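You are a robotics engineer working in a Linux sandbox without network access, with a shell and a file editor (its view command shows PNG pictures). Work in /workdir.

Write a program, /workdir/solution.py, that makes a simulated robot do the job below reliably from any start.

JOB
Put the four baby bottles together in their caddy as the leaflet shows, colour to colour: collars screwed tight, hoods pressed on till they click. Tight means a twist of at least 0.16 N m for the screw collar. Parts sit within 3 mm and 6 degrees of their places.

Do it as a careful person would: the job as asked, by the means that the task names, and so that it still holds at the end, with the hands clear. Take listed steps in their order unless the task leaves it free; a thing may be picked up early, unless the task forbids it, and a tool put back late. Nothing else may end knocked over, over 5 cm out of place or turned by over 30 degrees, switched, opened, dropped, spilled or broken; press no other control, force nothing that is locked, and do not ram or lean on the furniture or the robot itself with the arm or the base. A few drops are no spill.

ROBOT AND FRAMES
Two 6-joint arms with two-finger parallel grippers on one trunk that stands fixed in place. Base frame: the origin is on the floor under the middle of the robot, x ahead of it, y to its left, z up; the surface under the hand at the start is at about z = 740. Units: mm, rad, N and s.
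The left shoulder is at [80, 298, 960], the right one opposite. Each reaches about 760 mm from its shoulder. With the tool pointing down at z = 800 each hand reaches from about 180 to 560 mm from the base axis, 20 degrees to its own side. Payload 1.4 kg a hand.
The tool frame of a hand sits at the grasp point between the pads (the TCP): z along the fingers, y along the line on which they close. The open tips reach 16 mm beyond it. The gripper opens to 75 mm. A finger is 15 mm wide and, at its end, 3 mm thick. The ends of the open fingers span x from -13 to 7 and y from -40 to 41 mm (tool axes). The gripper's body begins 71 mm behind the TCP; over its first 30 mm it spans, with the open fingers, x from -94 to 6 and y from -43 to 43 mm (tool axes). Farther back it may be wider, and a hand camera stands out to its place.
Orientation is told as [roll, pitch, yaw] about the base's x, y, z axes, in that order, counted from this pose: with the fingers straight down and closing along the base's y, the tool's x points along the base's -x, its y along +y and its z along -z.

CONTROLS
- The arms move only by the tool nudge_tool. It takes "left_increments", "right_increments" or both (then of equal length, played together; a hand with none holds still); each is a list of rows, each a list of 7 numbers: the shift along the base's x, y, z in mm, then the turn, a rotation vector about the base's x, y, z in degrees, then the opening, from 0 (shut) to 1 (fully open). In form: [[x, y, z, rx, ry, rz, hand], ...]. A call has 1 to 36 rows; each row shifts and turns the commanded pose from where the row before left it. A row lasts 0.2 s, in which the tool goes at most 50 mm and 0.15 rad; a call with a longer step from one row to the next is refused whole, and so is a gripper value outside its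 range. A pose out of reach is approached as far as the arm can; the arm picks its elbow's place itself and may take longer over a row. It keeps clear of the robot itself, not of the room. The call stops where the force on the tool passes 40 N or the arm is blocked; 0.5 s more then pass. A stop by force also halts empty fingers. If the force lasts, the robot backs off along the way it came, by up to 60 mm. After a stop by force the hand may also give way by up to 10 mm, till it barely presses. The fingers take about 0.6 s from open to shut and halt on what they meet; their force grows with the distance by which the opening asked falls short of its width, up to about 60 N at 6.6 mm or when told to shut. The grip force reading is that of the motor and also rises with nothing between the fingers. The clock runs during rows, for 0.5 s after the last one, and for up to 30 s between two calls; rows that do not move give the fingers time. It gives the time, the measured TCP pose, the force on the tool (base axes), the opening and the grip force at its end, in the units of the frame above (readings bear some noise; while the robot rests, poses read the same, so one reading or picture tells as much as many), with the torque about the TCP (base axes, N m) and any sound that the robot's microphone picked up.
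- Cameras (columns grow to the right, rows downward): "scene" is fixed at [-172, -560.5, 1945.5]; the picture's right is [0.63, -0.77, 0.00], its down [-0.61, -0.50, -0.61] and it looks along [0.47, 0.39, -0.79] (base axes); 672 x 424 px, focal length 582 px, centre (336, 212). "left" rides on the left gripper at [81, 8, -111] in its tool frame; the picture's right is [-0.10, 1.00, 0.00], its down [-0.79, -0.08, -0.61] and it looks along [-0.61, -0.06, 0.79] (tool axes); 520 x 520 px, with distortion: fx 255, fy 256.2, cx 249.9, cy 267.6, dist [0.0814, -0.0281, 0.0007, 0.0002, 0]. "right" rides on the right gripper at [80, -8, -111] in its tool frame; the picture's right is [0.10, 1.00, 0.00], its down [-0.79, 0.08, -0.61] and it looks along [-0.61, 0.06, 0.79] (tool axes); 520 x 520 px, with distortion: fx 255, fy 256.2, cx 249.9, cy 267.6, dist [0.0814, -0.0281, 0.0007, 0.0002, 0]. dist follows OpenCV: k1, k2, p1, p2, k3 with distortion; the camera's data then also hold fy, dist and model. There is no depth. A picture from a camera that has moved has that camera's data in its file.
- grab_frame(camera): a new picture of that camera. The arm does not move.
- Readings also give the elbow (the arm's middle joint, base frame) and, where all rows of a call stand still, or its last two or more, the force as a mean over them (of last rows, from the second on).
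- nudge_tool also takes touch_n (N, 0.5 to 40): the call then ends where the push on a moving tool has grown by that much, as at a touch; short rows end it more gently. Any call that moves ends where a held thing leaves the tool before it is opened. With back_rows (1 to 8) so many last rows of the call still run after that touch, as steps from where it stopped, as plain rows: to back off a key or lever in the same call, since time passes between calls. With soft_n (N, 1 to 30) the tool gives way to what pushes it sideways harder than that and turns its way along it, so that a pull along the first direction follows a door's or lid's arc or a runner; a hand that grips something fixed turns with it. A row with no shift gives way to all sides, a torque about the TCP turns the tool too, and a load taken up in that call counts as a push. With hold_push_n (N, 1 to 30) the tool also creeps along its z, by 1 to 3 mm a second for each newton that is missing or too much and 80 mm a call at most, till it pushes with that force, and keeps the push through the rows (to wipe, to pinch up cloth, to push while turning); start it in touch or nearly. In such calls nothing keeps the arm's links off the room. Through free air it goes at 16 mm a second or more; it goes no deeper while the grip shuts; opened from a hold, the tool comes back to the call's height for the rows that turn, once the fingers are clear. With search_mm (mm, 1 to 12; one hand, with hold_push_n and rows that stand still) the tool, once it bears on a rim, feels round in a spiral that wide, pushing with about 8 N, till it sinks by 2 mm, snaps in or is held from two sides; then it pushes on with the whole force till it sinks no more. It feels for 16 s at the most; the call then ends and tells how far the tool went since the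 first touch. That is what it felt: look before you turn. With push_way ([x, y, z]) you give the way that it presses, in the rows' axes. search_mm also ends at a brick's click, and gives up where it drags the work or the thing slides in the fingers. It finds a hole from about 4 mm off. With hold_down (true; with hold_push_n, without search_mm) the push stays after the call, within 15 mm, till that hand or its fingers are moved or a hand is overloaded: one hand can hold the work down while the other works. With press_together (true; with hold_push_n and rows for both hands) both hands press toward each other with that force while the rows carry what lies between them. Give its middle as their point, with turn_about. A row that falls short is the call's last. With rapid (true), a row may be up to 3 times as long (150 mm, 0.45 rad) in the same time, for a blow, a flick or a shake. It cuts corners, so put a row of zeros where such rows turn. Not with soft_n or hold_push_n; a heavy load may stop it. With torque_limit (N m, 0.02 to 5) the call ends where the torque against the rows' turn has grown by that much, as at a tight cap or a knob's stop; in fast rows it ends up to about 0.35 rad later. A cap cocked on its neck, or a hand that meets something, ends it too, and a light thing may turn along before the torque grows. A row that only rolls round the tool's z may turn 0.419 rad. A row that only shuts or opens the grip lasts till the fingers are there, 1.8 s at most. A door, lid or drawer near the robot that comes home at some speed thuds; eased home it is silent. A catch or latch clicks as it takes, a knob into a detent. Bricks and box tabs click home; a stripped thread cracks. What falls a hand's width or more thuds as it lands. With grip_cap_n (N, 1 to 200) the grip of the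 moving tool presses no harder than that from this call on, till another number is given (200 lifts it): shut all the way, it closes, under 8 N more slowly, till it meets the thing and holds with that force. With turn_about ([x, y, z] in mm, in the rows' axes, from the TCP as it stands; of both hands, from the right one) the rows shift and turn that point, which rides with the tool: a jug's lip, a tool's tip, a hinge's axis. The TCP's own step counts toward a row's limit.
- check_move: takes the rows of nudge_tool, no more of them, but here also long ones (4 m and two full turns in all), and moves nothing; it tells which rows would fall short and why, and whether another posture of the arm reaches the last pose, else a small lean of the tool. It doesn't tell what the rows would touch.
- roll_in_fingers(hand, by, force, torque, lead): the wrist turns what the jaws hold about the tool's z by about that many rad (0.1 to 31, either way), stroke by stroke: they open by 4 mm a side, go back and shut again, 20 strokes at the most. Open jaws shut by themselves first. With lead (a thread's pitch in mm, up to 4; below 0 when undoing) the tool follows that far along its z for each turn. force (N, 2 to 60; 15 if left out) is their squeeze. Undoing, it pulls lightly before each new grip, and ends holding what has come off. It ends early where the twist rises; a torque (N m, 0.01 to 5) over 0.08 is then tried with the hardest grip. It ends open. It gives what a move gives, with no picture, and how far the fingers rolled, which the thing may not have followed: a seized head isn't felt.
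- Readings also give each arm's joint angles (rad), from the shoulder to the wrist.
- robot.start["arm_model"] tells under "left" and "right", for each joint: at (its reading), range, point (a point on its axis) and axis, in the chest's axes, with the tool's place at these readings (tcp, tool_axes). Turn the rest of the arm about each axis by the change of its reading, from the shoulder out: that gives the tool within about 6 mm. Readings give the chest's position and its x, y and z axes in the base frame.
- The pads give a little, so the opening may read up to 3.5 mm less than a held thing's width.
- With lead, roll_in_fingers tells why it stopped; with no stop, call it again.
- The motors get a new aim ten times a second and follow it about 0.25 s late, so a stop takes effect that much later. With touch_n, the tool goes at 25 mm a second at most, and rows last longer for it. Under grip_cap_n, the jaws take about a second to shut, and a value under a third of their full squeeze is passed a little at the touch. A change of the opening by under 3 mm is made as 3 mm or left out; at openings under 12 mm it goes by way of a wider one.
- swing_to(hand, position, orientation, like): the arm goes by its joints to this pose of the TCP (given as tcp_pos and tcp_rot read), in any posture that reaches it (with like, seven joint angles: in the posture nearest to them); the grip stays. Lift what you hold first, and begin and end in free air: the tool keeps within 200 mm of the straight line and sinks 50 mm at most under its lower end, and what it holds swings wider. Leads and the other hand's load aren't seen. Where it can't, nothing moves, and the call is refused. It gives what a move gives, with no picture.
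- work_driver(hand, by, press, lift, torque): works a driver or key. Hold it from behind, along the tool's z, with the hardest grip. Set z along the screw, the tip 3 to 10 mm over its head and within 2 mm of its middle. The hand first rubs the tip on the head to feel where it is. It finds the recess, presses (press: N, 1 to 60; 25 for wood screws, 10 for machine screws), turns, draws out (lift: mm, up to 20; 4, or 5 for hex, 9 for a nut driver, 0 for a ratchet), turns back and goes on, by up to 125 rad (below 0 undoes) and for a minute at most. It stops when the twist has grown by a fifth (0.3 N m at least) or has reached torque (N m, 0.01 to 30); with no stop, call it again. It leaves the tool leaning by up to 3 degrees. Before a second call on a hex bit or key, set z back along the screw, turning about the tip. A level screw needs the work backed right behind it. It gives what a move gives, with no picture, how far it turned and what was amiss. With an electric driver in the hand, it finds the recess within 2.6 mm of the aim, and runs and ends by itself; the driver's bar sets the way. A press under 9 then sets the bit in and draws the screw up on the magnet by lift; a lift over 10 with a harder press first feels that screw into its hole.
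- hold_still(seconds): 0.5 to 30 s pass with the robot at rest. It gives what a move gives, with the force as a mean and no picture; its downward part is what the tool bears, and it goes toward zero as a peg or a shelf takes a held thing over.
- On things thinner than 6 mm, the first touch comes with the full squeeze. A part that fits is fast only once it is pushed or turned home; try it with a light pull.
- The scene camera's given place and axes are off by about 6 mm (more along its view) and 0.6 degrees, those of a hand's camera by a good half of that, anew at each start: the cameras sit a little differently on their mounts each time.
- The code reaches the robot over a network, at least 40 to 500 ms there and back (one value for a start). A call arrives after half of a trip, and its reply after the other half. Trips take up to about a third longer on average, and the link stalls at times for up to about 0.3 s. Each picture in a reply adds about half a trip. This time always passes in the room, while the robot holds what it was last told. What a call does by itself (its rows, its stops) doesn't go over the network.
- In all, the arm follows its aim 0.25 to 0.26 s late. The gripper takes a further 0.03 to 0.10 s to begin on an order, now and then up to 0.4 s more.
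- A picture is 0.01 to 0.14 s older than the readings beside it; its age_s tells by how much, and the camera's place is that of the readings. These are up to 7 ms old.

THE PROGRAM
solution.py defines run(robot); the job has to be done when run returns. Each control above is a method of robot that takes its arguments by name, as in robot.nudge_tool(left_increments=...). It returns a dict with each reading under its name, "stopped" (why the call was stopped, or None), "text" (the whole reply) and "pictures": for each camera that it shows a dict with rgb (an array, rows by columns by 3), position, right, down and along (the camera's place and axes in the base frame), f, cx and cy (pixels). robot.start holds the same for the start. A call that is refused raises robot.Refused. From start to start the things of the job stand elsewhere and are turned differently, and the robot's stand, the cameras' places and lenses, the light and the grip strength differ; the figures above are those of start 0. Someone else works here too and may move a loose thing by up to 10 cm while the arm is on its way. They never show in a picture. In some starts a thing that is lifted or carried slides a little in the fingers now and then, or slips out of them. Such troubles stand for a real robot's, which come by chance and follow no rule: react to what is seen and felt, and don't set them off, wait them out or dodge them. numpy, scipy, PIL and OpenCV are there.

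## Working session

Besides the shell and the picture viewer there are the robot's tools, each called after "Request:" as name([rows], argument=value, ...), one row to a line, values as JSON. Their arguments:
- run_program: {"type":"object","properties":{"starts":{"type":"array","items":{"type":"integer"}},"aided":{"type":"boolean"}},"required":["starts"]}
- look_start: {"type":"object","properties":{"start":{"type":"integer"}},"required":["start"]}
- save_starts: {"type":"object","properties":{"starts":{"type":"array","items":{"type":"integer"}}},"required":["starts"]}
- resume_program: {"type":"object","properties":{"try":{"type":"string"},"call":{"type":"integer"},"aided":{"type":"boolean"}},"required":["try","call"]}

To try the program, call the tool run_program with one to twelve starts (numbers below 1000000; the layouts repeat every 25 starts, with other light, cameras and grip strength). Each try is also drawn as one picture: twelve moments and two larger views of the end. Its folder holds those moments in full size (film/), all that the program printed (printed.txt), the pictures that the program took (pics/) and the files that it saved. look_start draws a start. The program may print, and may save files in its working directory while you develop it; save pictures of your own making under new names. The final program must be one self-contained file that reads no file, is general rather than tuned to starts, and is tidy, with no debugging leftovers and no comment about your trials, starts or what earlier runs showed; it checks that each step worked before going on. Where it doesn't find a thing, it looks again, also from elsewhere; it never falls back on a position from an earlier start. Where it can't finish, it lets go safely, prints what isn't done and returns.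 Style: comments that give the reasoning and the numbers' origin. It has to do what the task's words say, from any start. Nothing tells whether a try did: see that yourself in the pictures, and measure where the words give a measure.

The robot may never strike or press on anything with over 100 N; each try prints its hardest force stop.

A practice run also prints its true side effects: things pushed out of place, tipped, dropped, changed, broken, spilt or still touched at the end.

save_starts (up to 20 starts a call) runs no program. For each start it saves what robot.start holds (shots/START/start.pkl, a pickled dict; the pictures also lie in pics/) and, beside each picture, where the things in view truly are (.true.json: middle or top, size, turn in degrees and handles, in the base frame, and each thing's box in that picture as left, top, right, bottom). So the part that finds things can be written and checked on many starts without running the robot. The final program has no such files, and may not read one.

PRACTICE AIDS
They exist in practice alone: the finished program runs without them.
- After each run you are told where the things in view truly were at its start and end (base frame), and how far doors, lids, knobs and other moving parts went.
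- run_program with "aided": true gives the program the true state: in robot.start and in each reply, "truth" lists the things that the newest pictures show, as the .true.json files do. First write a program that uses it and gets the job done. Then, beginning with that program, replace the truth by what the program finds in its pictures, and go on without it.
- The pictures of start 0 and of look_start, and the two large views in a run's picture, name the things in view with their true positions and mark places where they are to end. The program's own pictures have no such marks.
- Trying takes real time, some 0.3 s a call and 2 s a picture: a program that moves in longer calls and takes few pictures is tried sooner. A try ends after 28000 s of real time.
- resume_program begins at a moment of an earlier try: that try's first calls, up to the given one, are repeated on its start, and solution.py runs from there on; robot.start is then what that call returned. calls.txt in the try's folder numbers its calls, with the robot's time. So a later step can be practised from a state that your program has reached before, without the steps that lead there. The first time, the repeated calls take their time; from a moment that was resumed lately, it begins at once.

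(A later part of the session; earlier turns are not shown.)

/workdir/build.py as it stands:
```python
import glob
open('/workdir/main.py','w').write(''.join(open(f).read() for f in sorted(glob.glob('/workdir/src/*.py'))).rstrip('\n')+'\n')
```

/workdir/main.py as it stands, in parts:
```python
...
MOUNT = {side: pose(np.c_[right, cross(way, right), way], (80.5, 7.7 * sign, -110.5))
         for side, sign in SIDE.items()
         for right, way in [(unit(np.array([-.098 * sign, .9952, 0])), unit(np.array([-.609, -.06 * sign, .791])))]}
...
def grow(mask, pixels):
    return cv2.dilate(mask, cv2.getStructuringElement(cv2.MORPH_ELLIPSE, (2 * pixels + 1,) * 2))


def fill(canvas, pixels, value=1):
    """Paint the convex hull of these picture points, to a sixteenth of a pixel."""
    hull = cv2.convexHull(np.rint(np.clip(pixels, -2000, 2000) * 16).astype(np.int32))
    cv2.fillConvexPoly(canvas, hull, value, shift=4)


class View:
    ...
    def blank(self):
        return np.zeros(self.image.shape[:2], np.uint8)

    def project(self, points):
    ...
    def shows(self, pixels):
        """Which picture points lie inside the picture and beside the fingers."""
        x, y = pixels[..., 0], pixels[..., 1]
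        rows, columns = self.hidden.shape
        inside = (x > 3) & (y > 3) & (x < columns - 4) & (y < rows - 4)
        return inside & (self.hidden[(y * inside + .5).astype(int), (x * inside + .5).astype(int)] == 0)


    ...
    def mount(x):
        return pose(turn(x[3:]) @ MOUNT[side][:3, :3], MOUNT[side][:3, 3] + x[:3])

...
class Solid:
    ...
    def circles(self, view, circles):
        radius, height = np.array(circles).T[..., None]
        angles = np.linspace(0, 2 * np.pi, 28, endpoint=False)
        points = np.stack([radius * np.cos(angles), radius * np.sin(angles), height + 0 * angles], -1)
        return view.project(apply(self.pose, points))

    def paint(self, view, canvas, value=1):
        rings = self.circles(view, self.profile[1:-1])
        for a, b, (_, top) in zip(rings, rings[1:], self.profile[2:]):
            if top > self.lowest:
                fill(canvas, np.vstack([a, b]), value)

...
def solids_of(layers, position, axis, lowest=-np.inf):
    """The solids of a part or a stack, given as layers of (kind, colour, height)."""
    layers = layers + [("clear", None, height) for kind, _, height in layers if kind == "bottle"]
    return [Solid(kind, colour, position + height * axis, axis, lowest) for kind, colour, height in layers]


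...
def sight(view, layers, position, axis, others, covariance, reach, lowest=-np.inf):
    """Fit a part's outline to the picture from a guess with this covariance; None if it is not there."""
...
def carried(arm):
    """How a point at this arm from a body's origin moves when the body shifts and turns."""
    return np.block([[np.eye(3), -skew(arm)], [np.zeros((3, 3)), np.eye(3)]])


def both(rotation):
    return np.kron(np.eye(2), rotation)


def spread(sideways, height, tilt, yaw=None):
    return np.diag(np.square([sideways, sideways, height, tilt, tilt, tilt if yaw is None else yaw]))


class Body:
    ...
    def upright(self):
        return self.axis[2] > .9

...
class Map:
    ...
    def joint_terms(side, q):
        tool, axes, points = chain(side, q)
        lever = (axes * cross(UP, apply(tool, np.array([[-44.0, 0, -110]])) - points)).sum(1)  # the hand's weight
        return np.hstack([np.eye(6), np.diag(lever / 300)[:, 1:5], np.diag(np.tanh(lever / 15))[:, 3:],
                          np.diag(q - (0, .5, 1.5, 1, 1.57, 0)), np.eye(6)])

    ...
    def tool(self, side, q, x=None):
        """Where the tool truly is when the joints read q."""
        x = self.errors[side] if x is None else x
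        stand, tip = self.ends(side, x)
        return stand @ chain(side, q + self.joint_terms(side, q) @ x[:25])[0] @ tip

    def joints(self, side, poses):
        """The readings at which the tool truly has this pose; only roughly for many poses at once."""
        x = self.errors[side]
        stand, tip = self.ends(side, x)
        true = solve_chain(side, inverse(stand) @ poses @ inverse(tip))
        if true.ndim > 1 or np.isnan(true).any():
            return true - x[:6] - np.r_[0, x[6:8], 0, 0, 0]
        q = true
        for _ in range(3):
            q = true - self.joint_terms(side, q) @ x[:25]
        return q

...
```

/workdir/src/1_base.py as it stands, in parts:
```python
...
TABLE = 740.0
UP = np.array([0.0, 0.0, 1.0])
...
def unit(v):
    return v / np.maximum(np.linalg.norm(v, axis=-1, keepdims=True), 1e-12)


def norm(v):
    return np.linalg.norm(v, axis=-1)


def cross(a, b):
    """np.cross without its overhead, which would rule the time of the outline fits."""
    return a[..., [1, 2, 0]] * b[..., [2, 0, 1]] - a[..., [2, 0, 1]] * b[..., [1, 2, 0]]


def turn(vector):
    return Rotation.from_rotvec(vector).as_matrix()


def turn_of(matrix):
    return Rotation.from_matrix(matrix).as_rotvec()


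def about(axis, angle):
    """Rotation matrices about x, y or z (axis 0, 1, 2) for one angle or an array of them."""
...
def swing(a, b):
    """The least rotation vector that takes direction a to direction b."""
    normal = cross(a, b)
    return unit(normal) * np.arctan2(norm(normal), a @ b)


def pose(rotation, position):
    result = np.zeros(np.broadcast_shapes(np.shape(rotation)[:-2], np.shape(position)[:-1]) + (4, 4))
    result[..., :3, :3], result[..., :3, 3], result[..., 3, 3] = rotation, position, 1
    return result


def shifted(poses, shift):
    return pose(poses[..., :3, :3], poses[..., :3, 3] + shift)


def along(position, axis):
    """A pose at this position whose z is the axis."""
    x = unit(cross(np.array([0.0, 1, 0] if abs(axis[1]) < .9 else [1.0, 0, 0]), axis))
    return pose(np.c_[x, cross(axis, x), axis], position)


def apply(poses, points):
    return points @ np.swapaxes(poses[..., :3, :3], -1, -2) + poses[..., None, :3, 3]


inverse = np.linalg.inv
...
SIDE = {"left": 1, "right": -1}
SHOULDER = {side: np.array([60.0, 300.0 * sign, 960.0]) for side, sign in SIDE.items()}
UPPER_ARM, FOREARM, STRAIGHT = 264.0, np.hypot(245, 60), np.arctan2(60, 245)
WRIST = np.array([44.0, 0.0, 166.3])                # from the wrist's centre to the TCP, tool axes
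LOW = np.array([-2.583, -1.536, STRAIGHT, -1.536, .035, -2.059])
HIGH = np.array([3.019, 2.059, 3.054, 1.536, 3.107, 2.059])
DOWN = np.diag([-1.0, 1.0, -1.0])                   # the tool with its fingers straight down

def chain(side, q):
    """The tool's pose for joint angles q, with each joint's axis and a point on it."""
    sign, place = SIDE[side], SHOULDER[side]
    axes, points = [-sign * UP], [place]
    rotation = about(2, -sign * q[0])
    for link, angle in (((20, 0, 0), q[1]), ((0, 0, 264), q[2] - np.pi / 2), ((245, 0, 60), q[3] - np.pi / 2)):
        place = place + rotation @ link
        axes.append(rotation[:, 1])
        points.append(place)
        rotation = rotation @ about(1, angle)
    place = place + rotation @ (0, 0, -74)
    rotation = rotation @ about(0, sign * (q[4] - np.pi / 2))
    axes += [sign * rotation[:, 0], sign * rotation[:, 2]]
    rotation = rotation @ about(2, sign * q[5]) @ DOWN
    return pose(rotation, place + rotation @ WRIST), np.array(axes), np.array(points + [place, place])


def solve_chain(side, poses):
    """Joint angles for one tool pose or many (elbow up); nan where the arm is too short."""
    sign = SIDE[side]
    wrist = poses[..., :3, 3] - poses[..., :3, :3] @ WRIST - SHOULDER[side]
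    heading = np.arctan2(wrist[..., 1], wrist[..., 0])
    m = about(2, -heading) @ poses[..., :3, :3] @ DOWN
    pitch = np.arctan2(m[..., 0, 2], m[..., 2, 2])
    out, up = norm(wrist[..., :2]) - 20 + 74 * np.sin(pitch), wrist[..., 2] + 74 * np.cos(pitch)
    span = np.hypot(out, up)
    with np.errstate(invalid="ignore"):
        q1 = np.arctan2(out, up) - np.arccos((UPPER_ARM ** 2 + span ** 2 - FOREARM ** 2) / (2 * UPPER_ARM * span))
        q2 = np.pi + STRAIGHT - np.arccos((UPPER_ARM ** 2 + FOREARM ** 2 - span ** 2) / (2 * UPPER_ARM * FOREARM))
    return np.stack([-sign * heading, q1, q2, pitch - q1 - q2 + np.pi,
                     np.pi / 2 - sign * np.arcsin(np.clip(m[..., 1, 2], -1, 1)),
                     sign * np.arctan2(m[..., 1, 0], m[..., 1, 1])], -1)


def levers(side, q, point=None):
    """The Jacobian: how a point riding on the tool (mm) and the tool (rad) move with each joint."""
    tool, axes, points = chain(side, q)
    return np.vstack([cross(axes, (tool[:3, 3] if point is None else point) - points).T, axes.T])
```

```bash
cd /workdir && python3 - <<'E'
s=open('src/1_base.py').read()
a=s.index('def chain(');b=s.index('def solve_chain(')
s=s[:a]+'''def chain(side, q):
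    """The tool's pose for joint angles q (one set or many), with each joint's axis and a point on it."""
    sign, q = SIDE[side], np.moveaxis(q, -1, 0)
    rotation = about(2, -sign * q[0])
    place = SHOULDER[side] + 0 * rotation[..., 2]
    axes, points = [-sign * rotation[..., 2]], [place]
    for link, angle in (((20, 0, 0), q[1]), ((0, 0, 264), q[2] - np.pi / 2), ((245, 0, 60), q[3] - np.pi / 2)):
        place = place + rotation @ link
        axes.append(rotation[..., 1])
        points.append(place)
        rotation = rotation @ about(1, angle)
    place = place + rotation @ (0, 0, -74)
    rotation = rotation @ about(0, sign * (q[4] - np.pi / 2))
    axes += [sign * rotation[..., 0], sign * rotation[..., 2]]
    rotation = rotation @ about(2, sign * q[5]) @ DOWN
    return pose(rotation, place + rotation @ WRIST), np.stack(axes, -2), np.stack(points + [place, place], -2)


def fold(out, up):
    """Shoulder and elbow angles that put the forearm's end so far out and up; nan where too far."""
    span = np.hypot(out, up)
    with np.errstate(invalid="ignore"):
        return (np.arctan2(out, up) - np.arccos((UPPER_ARM ** 2 + span ** 2 - FOREARM ** 2) / (2 * UPPER_ARM * span)),
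                np.pi + STRAIGHT - np.arccos((UPPER_ARM ** 2 + FOREARM ** 2 - span ** 2) / (2 * UPPER_ARM * FOREARM)))


'''+s[b:]
a=s.index('    out, up = norm(wrist');b=s.index('    return np.stack([-sign * heading')
s=s[:a]+'    q1, q2 = fold(norm(wrist[..., :2]) - 20 + 74 * np.sin(pitch), wrist[..., 2] + 74 * np.cos(pitch))\n'+s[b:]
a=s.index('def levers(')
s=s[:a]+'''def levers(side, q, point=None):
    """The Jacobian: how a point riding on the tool (mm) and the tool (rad) move with each joint."""
    tool, axes, points = chain(side, q)
    point = tool[..., None, :3, 3] if point is None else point
    return np.swapaxes(np.concatenate([cross(axes, point - points), axes], -1), -1, -2)


def raised(q, height):
    """The posture with the hand so much higher, drawn in or leant out where the arm has to."""
    fore = q[1] + q[2] - STRAIGHT
    out = UPPER_ARM * np.sin(q[1]) + FOREARM * np.sin(fore)
    up = UPPER_ARM * np.cos(q[1]) + FOREARM * np.cos(fore)
    longest = max(np.hypot(out, up), UPPER_ARM + FOREARM - 12)
    q1, q2 = fold(min(out, np.sqrt(longest ** 2 - (up + height) ** 2)), up + height)
    return np.array([q[0], q1, q2, min(q[1] + q[2] + q[3] - q1 - q2, max(q[3], HIGH[3] - .05)), q[4], q[5]])

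'''
open('src/1_base.py','w').write(s)
s=open('src/3_map.py').read()
s=s.replace('''        return stand @ chain(side, q + self.joint_terms(side, q) @ x[:25])[0] @ tip
''','''        error = self.joint_terms(side, q) @ x[:25] if q.ndim == 1 else self.rough_error(x)
        return stand @ chain(side, q + error)[0] @ tip

    @staticmethod
    def rough_error(x):
        return x[:6] + np.r_[0, x[6:8], 0, 0, 0]
''')
s=s.replace('"""Where the tool truly is when the joints read q."""','"""Where the tool truly is when the joints read q; only roughly for many postures at once."""')
s=s.replace("return true - x[:6] - np.r_[0, x[6:8], 0, 0, 0]","return true - self.rough_error(x)")
open('src/3_map.py','w').write(s)
E
cat > src/4_room.py <<'E'

# --------------------------------------------------------------------------- free space

CELL, CORNER, CELLS = 2.5, np.array([100.0, -720.0]), (340, 576)
RACK_HEIGHT = 76.0
PLATE = np.array([(-168, -40), (168, -40), (168, 40), (-168, 40)])     # the caddy's base, 7.5 thick


def cells_of(points):
    """Row and column of the top-down grid for points in the room."""
    index = np.rint((points[..., :2] - CORNER) / CELL).astype(int)
    return np.clip(index[..., 0], 0, CELLS[0] - 1), np.clip(index[..., 1], 0, CELLS[1] - 1)


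def footprint(points, canvas=None, value=1):
    canvas = np.zeros(CELLS, np.uint8) if canvas is None else canvas
    fill(canvas, ((points[..., :2] - CORNER) / CELL).reshape(-1, 2)[:, ::-1], value)
    return canvas


def distance_to(mask):
    return cv2.distanceTransform(1 - mask.astype(np.uint8), cv2.DIST_L2, 5) * CELL


def widened(mask, margin):
    """The mask grown by a margin in mm, or shrunk by a negative one."""
    return distance_to(mask) <= margin if margin > 0 else distance_to(mask == 0) > -margin


def caddy_pose(cups):
    """The caddy's middle and heading (its x runs along the cups), from the cups' positions."""
    way = (np.arange(4) - 1.5) @ cups
    return pose(about(2, np.arctan2(way[1], way[0])), np.r_[cups.mean(0)[:2], TABLE])


def plate_of(caddy):
    return apply(caddy, np.c_[PLATE, np.zeros(4)])


def rings_of(layers, position, axis, count=16):
    """For each solid of a body, the points of its profile's circles."""
    angles = np.linspace(0, 2 * np.pi, count, endpoint=False)
    for solid in solids_of(layers, position, axis):
        radius, height = solid.profile[1:-1].T[..., None]
        yield apply(solid.pose, np.stack([radius * np.cos(angles), radius * np.sin(angles), height + 0 * angles], -1))


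class Ground:
    """The white things on the table that are no parts: the drying rack and the leaflet's board.

    A cell is clear of them once bare wood has been seen through it, at the table's level or at
    the level of the rack's top.
    """

    def __init__(self):
        self.points = np.stack(np.meshgrid(*(CORNER[i] + CELL * np.arange(CELLS[i]) for i in (0, 1)), indexing="ij"), -1)
        self.wood, self.pale = np.zeros((2, 2) + CELLS, bool)
        self.plates = np.zeros(CELLS, np.uint8)     # wherever the caddy's white base has stood
        self.table = np.ones(CELLS, bool)

    def carve(self, view, camera, solids):
        covered = view.blank()
        for solid in solids:
            solid.paint(view, covered)
        usable = 1 - grow(covered, 3)
        wood, pale = (1 - grow(1 - view.wood, 1)) & usable, view.pale & usable
        for level, height in enumerate((3, RACK_HEIGHT - 4)):
            rows, columns = np.nonzero(self.table & ~self.wood[0] & ~self.wood[level])
            points = apply(inverse(camera), np.c_[self.points[rows, columns], np.full(len(rows), TABLE + height)])
            pixels = view.project(points)
            seen = view.shows(pixels) & (points[:, 2] > 30) & (norm(points) < 650)
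            x, y = np.rint(pixels[seen]).astype(int).T
            self.wood[level, rows[seen], columns[seen]] |= wood[y, x] > 0
            self.pale[level, rows[seen], columns[seen]] |= pale[y, x] > 0

    def outline_table(self):
        _, labels, stats, _ = cv2.connectedComponentsWithStats(widened(self.wood[0], -15).astype(np.uint8))
        self.table = widened(footprint(self.points[labels == 1 + stats[1:, cv2.CC_STAT_AREA].argmax()]), 5)

    def heights(self):
        white = self.pale[0] & ~self.wood[0] & self.table & ~widened(self.plates, 8)
        solid = widened(widened(white, 8), -8)
        # Only the board is over 110 mm across.  It faces the robot and leans back by some 40 degrees.
        board = solid & widened(widened(solid, -55), 80)
        rack = widened(widened(white & ~self.wood[1] & ~board, -7), 9)
        depth = np.cumsum(widened(board, 3), 0) * CELL
        ramp = np.minimum(24 * np.ceil(1.5 * depth / 24), 240) * (depth > 0)
        return np.maximum(ramp, RACK_HEIGHT * rack).astype(np.uint8)


def hand_points(side, width):
    """Points over the hand's surface (tool axes), the fingers' first, and how many those are."""
    fingers = []
    for z in (16, 8, 0, -11, -23, -37, -52, -67):
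        back, thick = -7.5 - .645 * (16 - z), np.interp(z, (-67, -52, -15, 16), (23, 22, 6, 3))
        for sign in (-1, 1):
            fingers += [(x, sign * (width / 2 + thick), z) for x in np.linspace(back, 7.5, 3 if z > -30 else 4)]
            fingers += [(x, sign * width / 2, z) for x in (back, 7.5)]
    body = [(x, y, z) for x in (-94, -69, -44, -19, 6) for y in (-43, -14, 14, 43) for z in (-71, -101)]
    wrist = [(-44 + r * np.cos(a), r * np.sin(a), z) for r, z in ((36, -130), (42, -160), (42, -195))
             for a in np.arange(8) * np.pi / 4]
    camera = apply(MOUNT[side], np.array([(x, y, z) for x in (-21, 0, 21) for y in (-21, 21) for z in (1, -24)], float))
    return np.vstack([fingers, body, wrist, camera, [(45, 0, -125), (15, 0, -125)]]), len(fingers)


class Room:
    """The distance to the nearest obstacle, up to FAR, for any point over the table."""

    FAR, LAYER = 30, 3.0

    def __init__(self, fixed, bodies, caddy=None):
        self.heights = fixed.copy()
        pieces = [(np.array([(x, y) for x in (0, 135) for y in (-190, 190)]), 220)]     # the robot's trunk
        if caddy is not None:
            pieces.append((plate_of(caddy), 8))
        for body in bodies:
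            for rings in rings_of(body.layers, body.position, body.axis):
                pieces += [(pair, pair[..., 2].max() - TABLE) for pair in map(np.vstack, zip(rings, rings[1:]))]
        drawn = np.zeros(CELLS, np.uint8)
        for points, top in sorted(pieces, key=lambda piece: piece[1]):
            footprint(points, drawn, int(np.clip(4 * round(top / 4), 4, 252)))
        self.heights = np.maximum(self.heights, drawn)
        levels = np.flatnonzero(np.bincount(self.heights.ravel()))[1:]
        beside = [np.minimum(distance_to(self.heights >= level), self.FAR).astype(np.uint8) for level in levels]
        self.field = np.full((int((240 + self.FAR) / self.LAYER) + 2,) + CELLS, self.FAR, np.uint8)
        for index, layer in enumerate(self.field):
            for level, distance in zip(levels, beside):
                above = max(index * self.LAYER - level, 0)
                if above < self.FAR:
                    np.minimum(layer, cv2.LUT(distance, np.hypot(np.arange(256), above).clip(0, 255).astype(np.uint8)), layer)
                if above == 0:
                    break

    def distance(self, points):
        layer = np.clip(np.rint((points[..., 2] - TABLE) / self.LAYER).astype(int), 0, len(self.field) - 1)
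        return self.field[(layer, *cells_of(points))].astype(float)

    def clearance(self, side, tools, width, load=None):
        """The least distance from the hand (and its load) to anything, for each tool pose."""
        points, fingers = hand_points(side, width)
        points = apply(tools, points if load is None else np.vstack([points, load]))
        height = points[..., 2] - TABLE
        height[..., :fingers] *= 4                  # the fingers have to work 3 mm over the table
        least = np.minimum(self.distance(points), height).min(-1)
        # The robot stops an arm whose TCP or wrist comes this near its trunk (probed with check_move).
        core = apply(tools, np.array([(0, 0, 0), (-44, 0, -85), -WRIST]))
        barred = (core[..., 0] < 228) & (abs(core[..., 1]) < 265) & (core[..., 2] < 985)
        return np.where(barred.any(-1), -1, least)

E
cat > src/5_arm.py <<'E'

# --------------------------------------------------------------------------- moving an arm

# Measured by pressing on the table: each joint is a spring (N m per rad) that stays short of
# its aim by a band of friction (rad).  A call stops as blocked at 0.175 rad off the aim.
STIFFNESS = np.array([80.0, 80, 80, 10, 10, 10])
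FRICTION = np.array([2.2, 5.5, 4.5, 4.0, 3.8, 3.3]) / 1000
MOST_BEND = .155
OPEN = 75.0


class Trouble(Exception):
    """A step did not work out; the job looks at what is there and plans anew."""


def bend(side, q, press):
    """How far past q the joints have to aim for the tool to press down with this force."""
    return -levers(side, q)[..., 2, :] / 1000 * press / STIFFNESS


def most_press(side, q):
    with np.errstate(divide="ignore"):
        return ((MOST_BEND - FRICTION) / abs(bend(side, q, 1.0))).min(-1)


def margins(q):
    """How far each joint is from the end of its range; below 0 where there is no posture."""
    return np.nan_to_num(np.minimum(q - LOW, HIGH - q), nan=-1)


def between(start, goal, count):
    shares = np.arange(1, count + 1)[:, None] / count
    return pose(turn(shares * turn_of(goal[:3, :3] @ start[:3, :3].T)) @ start[:3, :3],
                start[:3, 3] + shares * (goal[:3, 3] - start[:3, 3]))


def gap(a, b):
    """The distance and the angle between poses."""
    return norm(a[..., :3, 3] - b[..., :3, 3]), norm(turn_of(a[..., :3, :3] @ np.swapaxes(b[..., :3, :3], -1, -2)))


class Arm:
    """One arm, moved in true coordinates as the map has them."""

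    def __init__(self, robot, side, world):
        self.robot, self.side, self.world = robot, side, world
        self.read(robot.start)
        self.aim, self.aim_known = self.q, False    # the posture that the motors are asked for
        self.sag, self.pushed = np.zeros(6), np.zeros(6)
        self.opening, self.load, self.parked = OPEN, None, False

    def read(self, reply):
        self.q = np.delete(np.array(reply[self.side + "_joint angles"], float), 2)
        self.width, self.said = reply[self.side + "_grip_width"], reply["text"]

    @property
    def tool(self):
        return self.world.tool(self.side, self.q)

    def play(self, aims, **options):
        """Send the motors through these postures, one to a row.  Gives why it stopped, if it did."""
        aims = np.clip(aims, LOW + (.01, .01, .13, .01, .01, .01), HIGH - .01)
        steps = [self.aim]
        for aim in aims:                            # a row goes 50 mm and 0.15 rad at the most
            distance, angle = gap(*chain(self.side, np.array([steps[-1], aim]))[0])
            steps += list(np.linspace(steps[-1], aim, 2 + int(max(distance / 45, angle / .135)))[1:])
        tools = chain(self.side, np.array(steps))[0]
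        turns = turn_of(tools[1:, :3, :3] @ np.swapaxes(tools[:-1, :3, :3], 1, 2))
        rows = np.c_[np.diff(tools[:, :3, 3], axis=0), np.degrees(turns), np.full(len(turns), self.opening / OPEN)]
        self.parked = False
        for first in range(0, len(rows), 36):
            reply = self.robot.nudge_tool(**{self.side + "_increments": rows[first:first + 36].tolist()}, **options)
            self.read(reply)
            if reply["stopped"] or "out of reach" in self.said:
                # The robot then aims at where the hand is, and no longer where the rows left it.
                self.aim, self.aim_known, self.pushed = self.q, False, np.zeros(6)
                return reply["stopped"] or "out of reach"
            self.aim = steps[min(first + 36, len(rows))]
        return None

    def follow(self, path, press=0.0, touching=False, **options):
        """Make the joints read along a path, pressing down with `press` (a number, or one for each step)."""
        start, goal, slack, aims = self.q, self.q, self.aim - self.q - self.pushed, []
        for q, force in zip(path, np.broadcast_to(press, len(path))):
            moving = abs(q - goal) > .0012          # about the readings' noise
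            slack = np.where(moving, self.sag + FRICTION * np.sign(q - goal), slack)
            goal, self.pushed = np.where(moving, q, goal), bend(self.side, q, force)
            aims.append(goal + slack + self.pushed)
        stop = self.play(aims, **options)
        if not (stop or touching or np.any(press)):
            self.sag = np.clip(self.sag + .6 * (goal - self.q) * (goal != start), -.02, .02)
        return stop

    def joints(self, tools):
        path = np.array([self.world.joints(self.side, tool) for tool in tools])
        if (margins(path) < (.01, .01, .12, .01, .01, .01)).any():
            raise Trouble("a place is out of reach")
        return path

    def must(self, stop):
        if stop:
            raise Trouble(f"the {self.side} arm stopped: {stop}")

    def line(self, goal, step=10.0, touching=False):
        """Go straight to a pose, `step` mm to a row."""
        distance, angle = gap(self.tool, goal)
        self.must(self.follow(self.joints(between(self.tool, goal, 1 + int(max(distance / step, angle / .06)))),
                              touching=touching))

    def settle(self, goal, step=10.0, within=.8):
        """Go to a pose, and correct till the readings agree with it."""
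        for _ in range(4):
            distance, angle = gap(self.tool, goal)
            if distance < within and angle < .012:
                break
            self.line(goal, step)

    def relax(self):
        """Take the strain out of the arm, so that it does not jump when the fingers open."""
        self.pushed = np.zeros(6)
        self.play([self.q + self.sag])

    def open(self, width):
        self.opening = min(width, OPEN)
        self.play([self.aim])

    def shut(self, force):
        self.opening = 0.0
        self.play([self.aim], grip_cap_n=force)

    def find_aim(self):
        """Rows are steps from the last aim, which is only roughly known at the start and after a stop."""
        tool = chain(self.side, self.q)[0]
        try:
            self.read(self.robot.swing_to(
                hand=self.side, position=tool[:3, 3].tolist(), like=np.insert(self.q, 2, 0).tolist(),
                orientation=Rotation.from_matrix(tool[:3, :3] @ DOWN).as_euler("xyz").tolist()))
        except self.robot.Refused:
            return
        self.aim, self.aim_known = solve_chain(self.side, tool), True

    def route(self, goal, room):
        """Postures from here to the goal: up, across and down, as low as the room allows."""
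        load = self.load.points() if self.load else np.zeros((0, 3))
        width = max(self.width, self.opening)
        points = np.vstack([hand_points(self.side, width)[0], load])
        ends = np.array([self.q, goal])
        lowest = apply(self.world.tool(self.side, ends), points)[..., 2].min(1) - TABLE
        best, best_lack = None, np.inf
        for level in (0, 70, 105, 135, 165, 195, 225, 255, 290):
            corners = [ends[0], *(raised(q, max(0, level - low)) for q, low in zip(ends, lowest)), ends[1]]
            path = np.vstack([np.linspace(a, b, 2 + int(abs(b - a).max() / .015)) for a, b in zip(corners, corners[1:])])
            tools = self.world.tool(self.side, path)
            clear = room.clearance(self.side, tools, width, load)
            distance, angle = gap(tools[1:], tools[:-1])
            way = np.r_[0, np.cumsum(np.maximum(distance, 290 * np.maximum(angle, abs(np.diff(path, axis=0)).max(1))))]
            # 25 mm from everything, but for the two ends, which may lie nearer to things.
            wanted = np.minimum.reduce([np.full(len(way), 25), clear[0] - 3 + way / 8, clear[-1] - 3 + (way[-1] - way) / 8])
            lack = (wanted - clear).max()
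            if lack < best_lack - 2:
                best, best_lack = (path, way), lack
            if lack <= 0:
                break
        path, way = best
        marks = [0.0]                               # 34 mm to a row, easing in and out
        while marks[-1] < way[-1]:
            marks.append(marks[-1] + min(34, 10 + .6 * marks[-1], 5 + .4 * (way[-1] - marks[-1])))
        return np.stack([np.interp(marks[1:] or marks, way, column) for column in path.T], 1)

    def travel(self, goal, room):
        """Go through free air to a posture."""
        self.must(self.follow(self.route(goal, room)))
        if not self.aim_known:
            self.find_aim()

    def park(self, room):
        """Wait high up at the arm's own side, out of the other's way."""
        if not self.parked:
            self.opening = OPEN
            self.travel(np.array([-.87, .05, 1.7, 1.25, np.pi / 2, 0]), room)
            self.parked = True

E
cat > src/6_plan.py <<'E'

# --------------------------------------------------------------------------- grips and plans

class Grip:
    """A way to take a part: the fingers close square to its axis, and may lean and spin about it.

    `height` is where the pads' lowest corner comes on the part.  `leans` (degrees) is the range of
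    the angle between the fingers and the axis; above 0 the camera's side goes down.  Under -48 the
    finger's wide back would come lower than its tip.  `width` is the opening that the grip reads.
    """

    def __init__(self, height, leans, opening, width, force, depth=8.0, fits=True):
        self.height, self.opening, self.width, self.force, self.fits = height, opening, width, force, fits
        self.depth = depth                          # the axis crosses the pads so far past the TCP
        self.leans = np.radians(np.concatenate([np.arange(a, b + 1, 6) for a, b in zip(leans[::2], leans[1::2])]))

    def tools(self, position, axis, spins):
        """The tool's poses for all leans (rows) and spins (columns)."""
        rotation = about(1, -self.leans) @ DOWN
        level = self.height + (16 - self.depth) * abs(np.cos(self.leans)) + 7.5 * abs(np.sin(self.leans))
        own = pose(rotation, level[:, None] * UP - self.depth * rotation[..., 2])
        return along(position, axis) @ pose(about(2, spins), np.zeros(3)) @ own[:, None]


# The second grips of the vent (its tube) and the teat (its nipple) serve only to fetch them.
GRIPS = {"bottle": [Grip(55, (-48, 78), 75, 52.8, 25)],
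         "vent": [Grip(2.7, (-48, 84), 36, 23.4, 15), Grip(-42, (-126, -60, 84, 126), 28, 8.5, 15, 11, fits=False)],
         "teat": [Grip(4.5, (-48, 66), 52, 28, 8), Grip(26, (30, 72), 34, 9, 8, 10, fits=False)],
         "collar": [Grip(3, (-48, 60), 72, 52.5, 25)],
         "hood": [Grip(5, (-48, 66), 72, 53, 20)]}
SPINS = np.radians(np.arange(0, 360, 7.5))
STANDOFF = 60.0                                     # from here the fingers are clear of any part that they will take
RELAY = 3.0                                         # what it costs to set a part down on the way


class Choices:
    """All ways for one arm to take one grip at one place, with what each costs (inf: impossible).

    `shifts` are further places, relative to this one, that the hand has to get to with the part.
    """

    def __init__(self, world, room, side, grip, position, axis, shifts=(), spins=SPINS):
        self.side, self.grip = side, grip
        self.tools = grip.tools(position, axis, spins)
        self.q = world.joints(side, self.tools)
        self.cost = np.full(self.tools.shape[:2], np.inf)
        self.back = np.zeros(self.tools.shape[:2] + (3,))
        index = np.nonzero((margins(self.q) > 0).all(-1))
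        if not len(index[0]):
            return
        tools = self.tools[index]

        def strain(tools, ease=0):
            """Near a joint's end the arm cannot correct its aim, and near things it must not err."""
            left = margins(world.joints(side, tools))
            elbow, rest = left[:, 2], np.delete(left, 2, 1).min(1)
            clear = room.clearance(side, tools, grip.opening)
            cost = (np.maximum(.6 - elbow, 0) / .3) ** 2 + (np.maximum(.2 - rest, 0) / .15) ** 2
            cost += (np.maximum(12 + ease - clear, 0) / 5) ** 2
            return np.where((elbow > .2) & (rest > .05) & (clear >= 3), cost, np.inf)

        cost = np.max([strain(shifted(tools, shift)) for shift in [np.zeros(3), *shifts]], 0)
        keep = np.isfinite(cost)
        index, tools, cost = tuple(i[keep] for i in index), tools[keep], cost[keep]
        # The hand comes and goes along its fingers, where the camera keeps the part in view, or else upright.
        backs = np.array([unit(UP / 2 - tools[:, :3, 2]), UP + 0 * tools[:, :3, 2]]) * STANDOFF
        extra = np.array([np.maximum(strain(shifted(tools, back / 2)), strain(shifted(tools, back))) for back in backs])
        extra[1] += .8
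        self.back[index] = backs[extra.argmin(0), np.arange(len(tools))]
        eyes = apply(shifted(tools, self.back[index] / 2), MOUNT[side][None, :3, 3])
        view = room.distance(eyes + np.linspace(.15, .75, 7)[:, None] * (position + 10 * UP - eyes)).min(1)
        self.cost[index] = (np.maximum(cost, extra.min(0)) + 1.2 * (view < 4) + .08 * self.q[index][:, 5] ** 2
                            + .5 * np.arccos(-tools[:, 2, 2].clip(-1, 1)) ** 2
                            + grip.fits * .4 * (grip.leans[index[0]] - .25) ** 2)

    def best(self, lean):
        spin = self.cost[lean].argmin()
        return self.tools[lean, spin], self.back[lean, spin]


class Station:
    """A place where a part is, or could be put, with the cheapest way there for each arm, grip and lean."""

    def __init__(self, world, room, kind, position, axis, shifts, final=False):
        self.position, self.axis, self.shifts = position, axis, shifts
        self.choices = [Choices(world, room, side, grip, position, axis, shifts) for side in SIDE for grip in GRIPS[kind]]
        self.options = [(choices, lean) for choices in self.choices for lean in range(len(choices.cost))]
        self.cost = np.concatenate([c.cost.min(1) + (np.inf if final and not c.grip.fits else 0) for c in self.choices])


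class Hop:
    """Taking a part at one station and putting it down at another, in one grip."""

    def __init__(self, body, source, target):
        self.body, self.source, self.target = body, source, target
        option = (source.cost + target.cost).argmin()
        choices, lean = source.options[option]
        self.side, self.grip = choices.side, choices.grip
        self.take, self.put = choices.best(lean), target.options[option][0].best(lean)


def cheapest(source, target, stops):
    """The cost of the best way with up to two stops, and the station that it goes to first."""
    cost, first = (source.cost + target.cost).min(), target
    if stops:
        costs = np.array([stop.cost for stop in stops])
        onward = (costs + target.cost).min(1) + RELAY
        onward = np.minimum(onward, ((costs[:, None] + costs).min(2) + onward).min(1) + RELAY)
        total = (costs + source.cost).min(1) + onward
        if total.min() < cost:
            cost, first = total.min(), stops[total.argmin()]
    return cost, first


def aimed(tool, inside, position, axis):
    """The pose nearest to `tool` in which a part, lying in the hand as `inside`, is at this place."""
    rotation = turn(swing(tool[:3, :3] @ inside[1], axis)) @ tool[:3, :3]
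    return pose(rotation, position - rotation @ inside[0])


class Load:
    """A part in the hand, and how it lies there (tool axes)."""

    def __init__(self, body, grip, tool):
        self.body, self.grip = body, grip
        position, axis = body.in_view(tool)
        self.position, self.axis = position * (1, 0, 1), unit(axis * (1, 0, 1))    # the fingers centre it
        self.trust(1)

    def trust(self, looseness):
        """Take the present pose as the one to expect.  A part slides along the pads and pivots between them."""
        self.anchor = self.position, self.axis
        lever = carried(self.position - (0, 0, self.grip.depth))
        self.covariance = lever @ np.diag(np.square([1.2 * looseness, .4, 1.2 * looseness, .015, .04 * looseness, .015])) @ lever.T

    @property
    def inside(self):
        return self.position, self.axis

    def points(self):
        return np.vstack([rings.reshape(-1, 3) for rings in rings_of(self.body.layers, *self.inside, count=8)])

    def in_view(self, mount):
        return (self.position - mount[:3, 3]) @ mount[:3, :3], self.axis @ mount[:3, :3]

    def check(self, view, mount, others):
        """Measure how the part lies in the hand.  False if it is not seen there."""
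        into = both(mount[:3, :3].T)
        wide = into @ (9 * self.covariance + spread(.5, .5, .01)) @ into.T
        sighting = sight(view, self.body.layers, *self.in_view(mount), others, wide, 9)
        if not sighting:
            return False
        rows = sighting.rows @ into
        for looseness in (1, 6):
            self.position, self.axis = self.anchor
            if looseness > 1:                       # it has slid
                self.trust(looseness)
            misfit = sighting.misfit(*self.in_view(mount))
            pull = np.linalg.solve(rows @ self.covariance @ rows.T + np.eye(5), misfit)
            change = self.covariance @ rows.T @ pull
            self.position, self.axis = self.position + change[:3], turn(change[3:]) @ self.axis
            if misfit @ pull < 20:
                break
        if looseness > 1:
            self.trust(1.5)
        return True

E
python3 build.py && python3 -c "
from main import *
print(chain('left',np.array([-.87, .05, 1.7, 1.25, np.pi / 2, 0]))[0].round(2))"
```

```text
[[-6.4000e-01 -7.6000e-01  9.0000e-02  2.3753e+02]
 [-7.6000e-01  6.4000e-01  1.1000e-01  5.1043e+02]
 [-1.4000e-01  0.0000e+00 -9.9000e-01  9.9493e+02]
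 [ 0.0000e+00  0.0000e+00  0.0000e+00  1.0000e+00]]
```

```bash
cd /workdir && ls && wc -l src/*.py && cat build.py
```

```text
__pycache__
build.py
dev.py
e1.py
kin.py
last.sh
main.py
mont.py
pics
prof.pkl
runs
shots
solution.py
src
start0
tmp
vis.py
  186 src/1_base.py
  334 src/2_vision.py
  337 src/3_map.py
  149 src/4_room.py
  182 src/5_arm.py
  167 src/6_plan.py
 1355 total
import glob
open('/workdir/main.py','w').write(''.join(open(f).read() for f in sorted(glob.glob('/workdir/src/*.py'))).rstrip('\n')+'\n')
```

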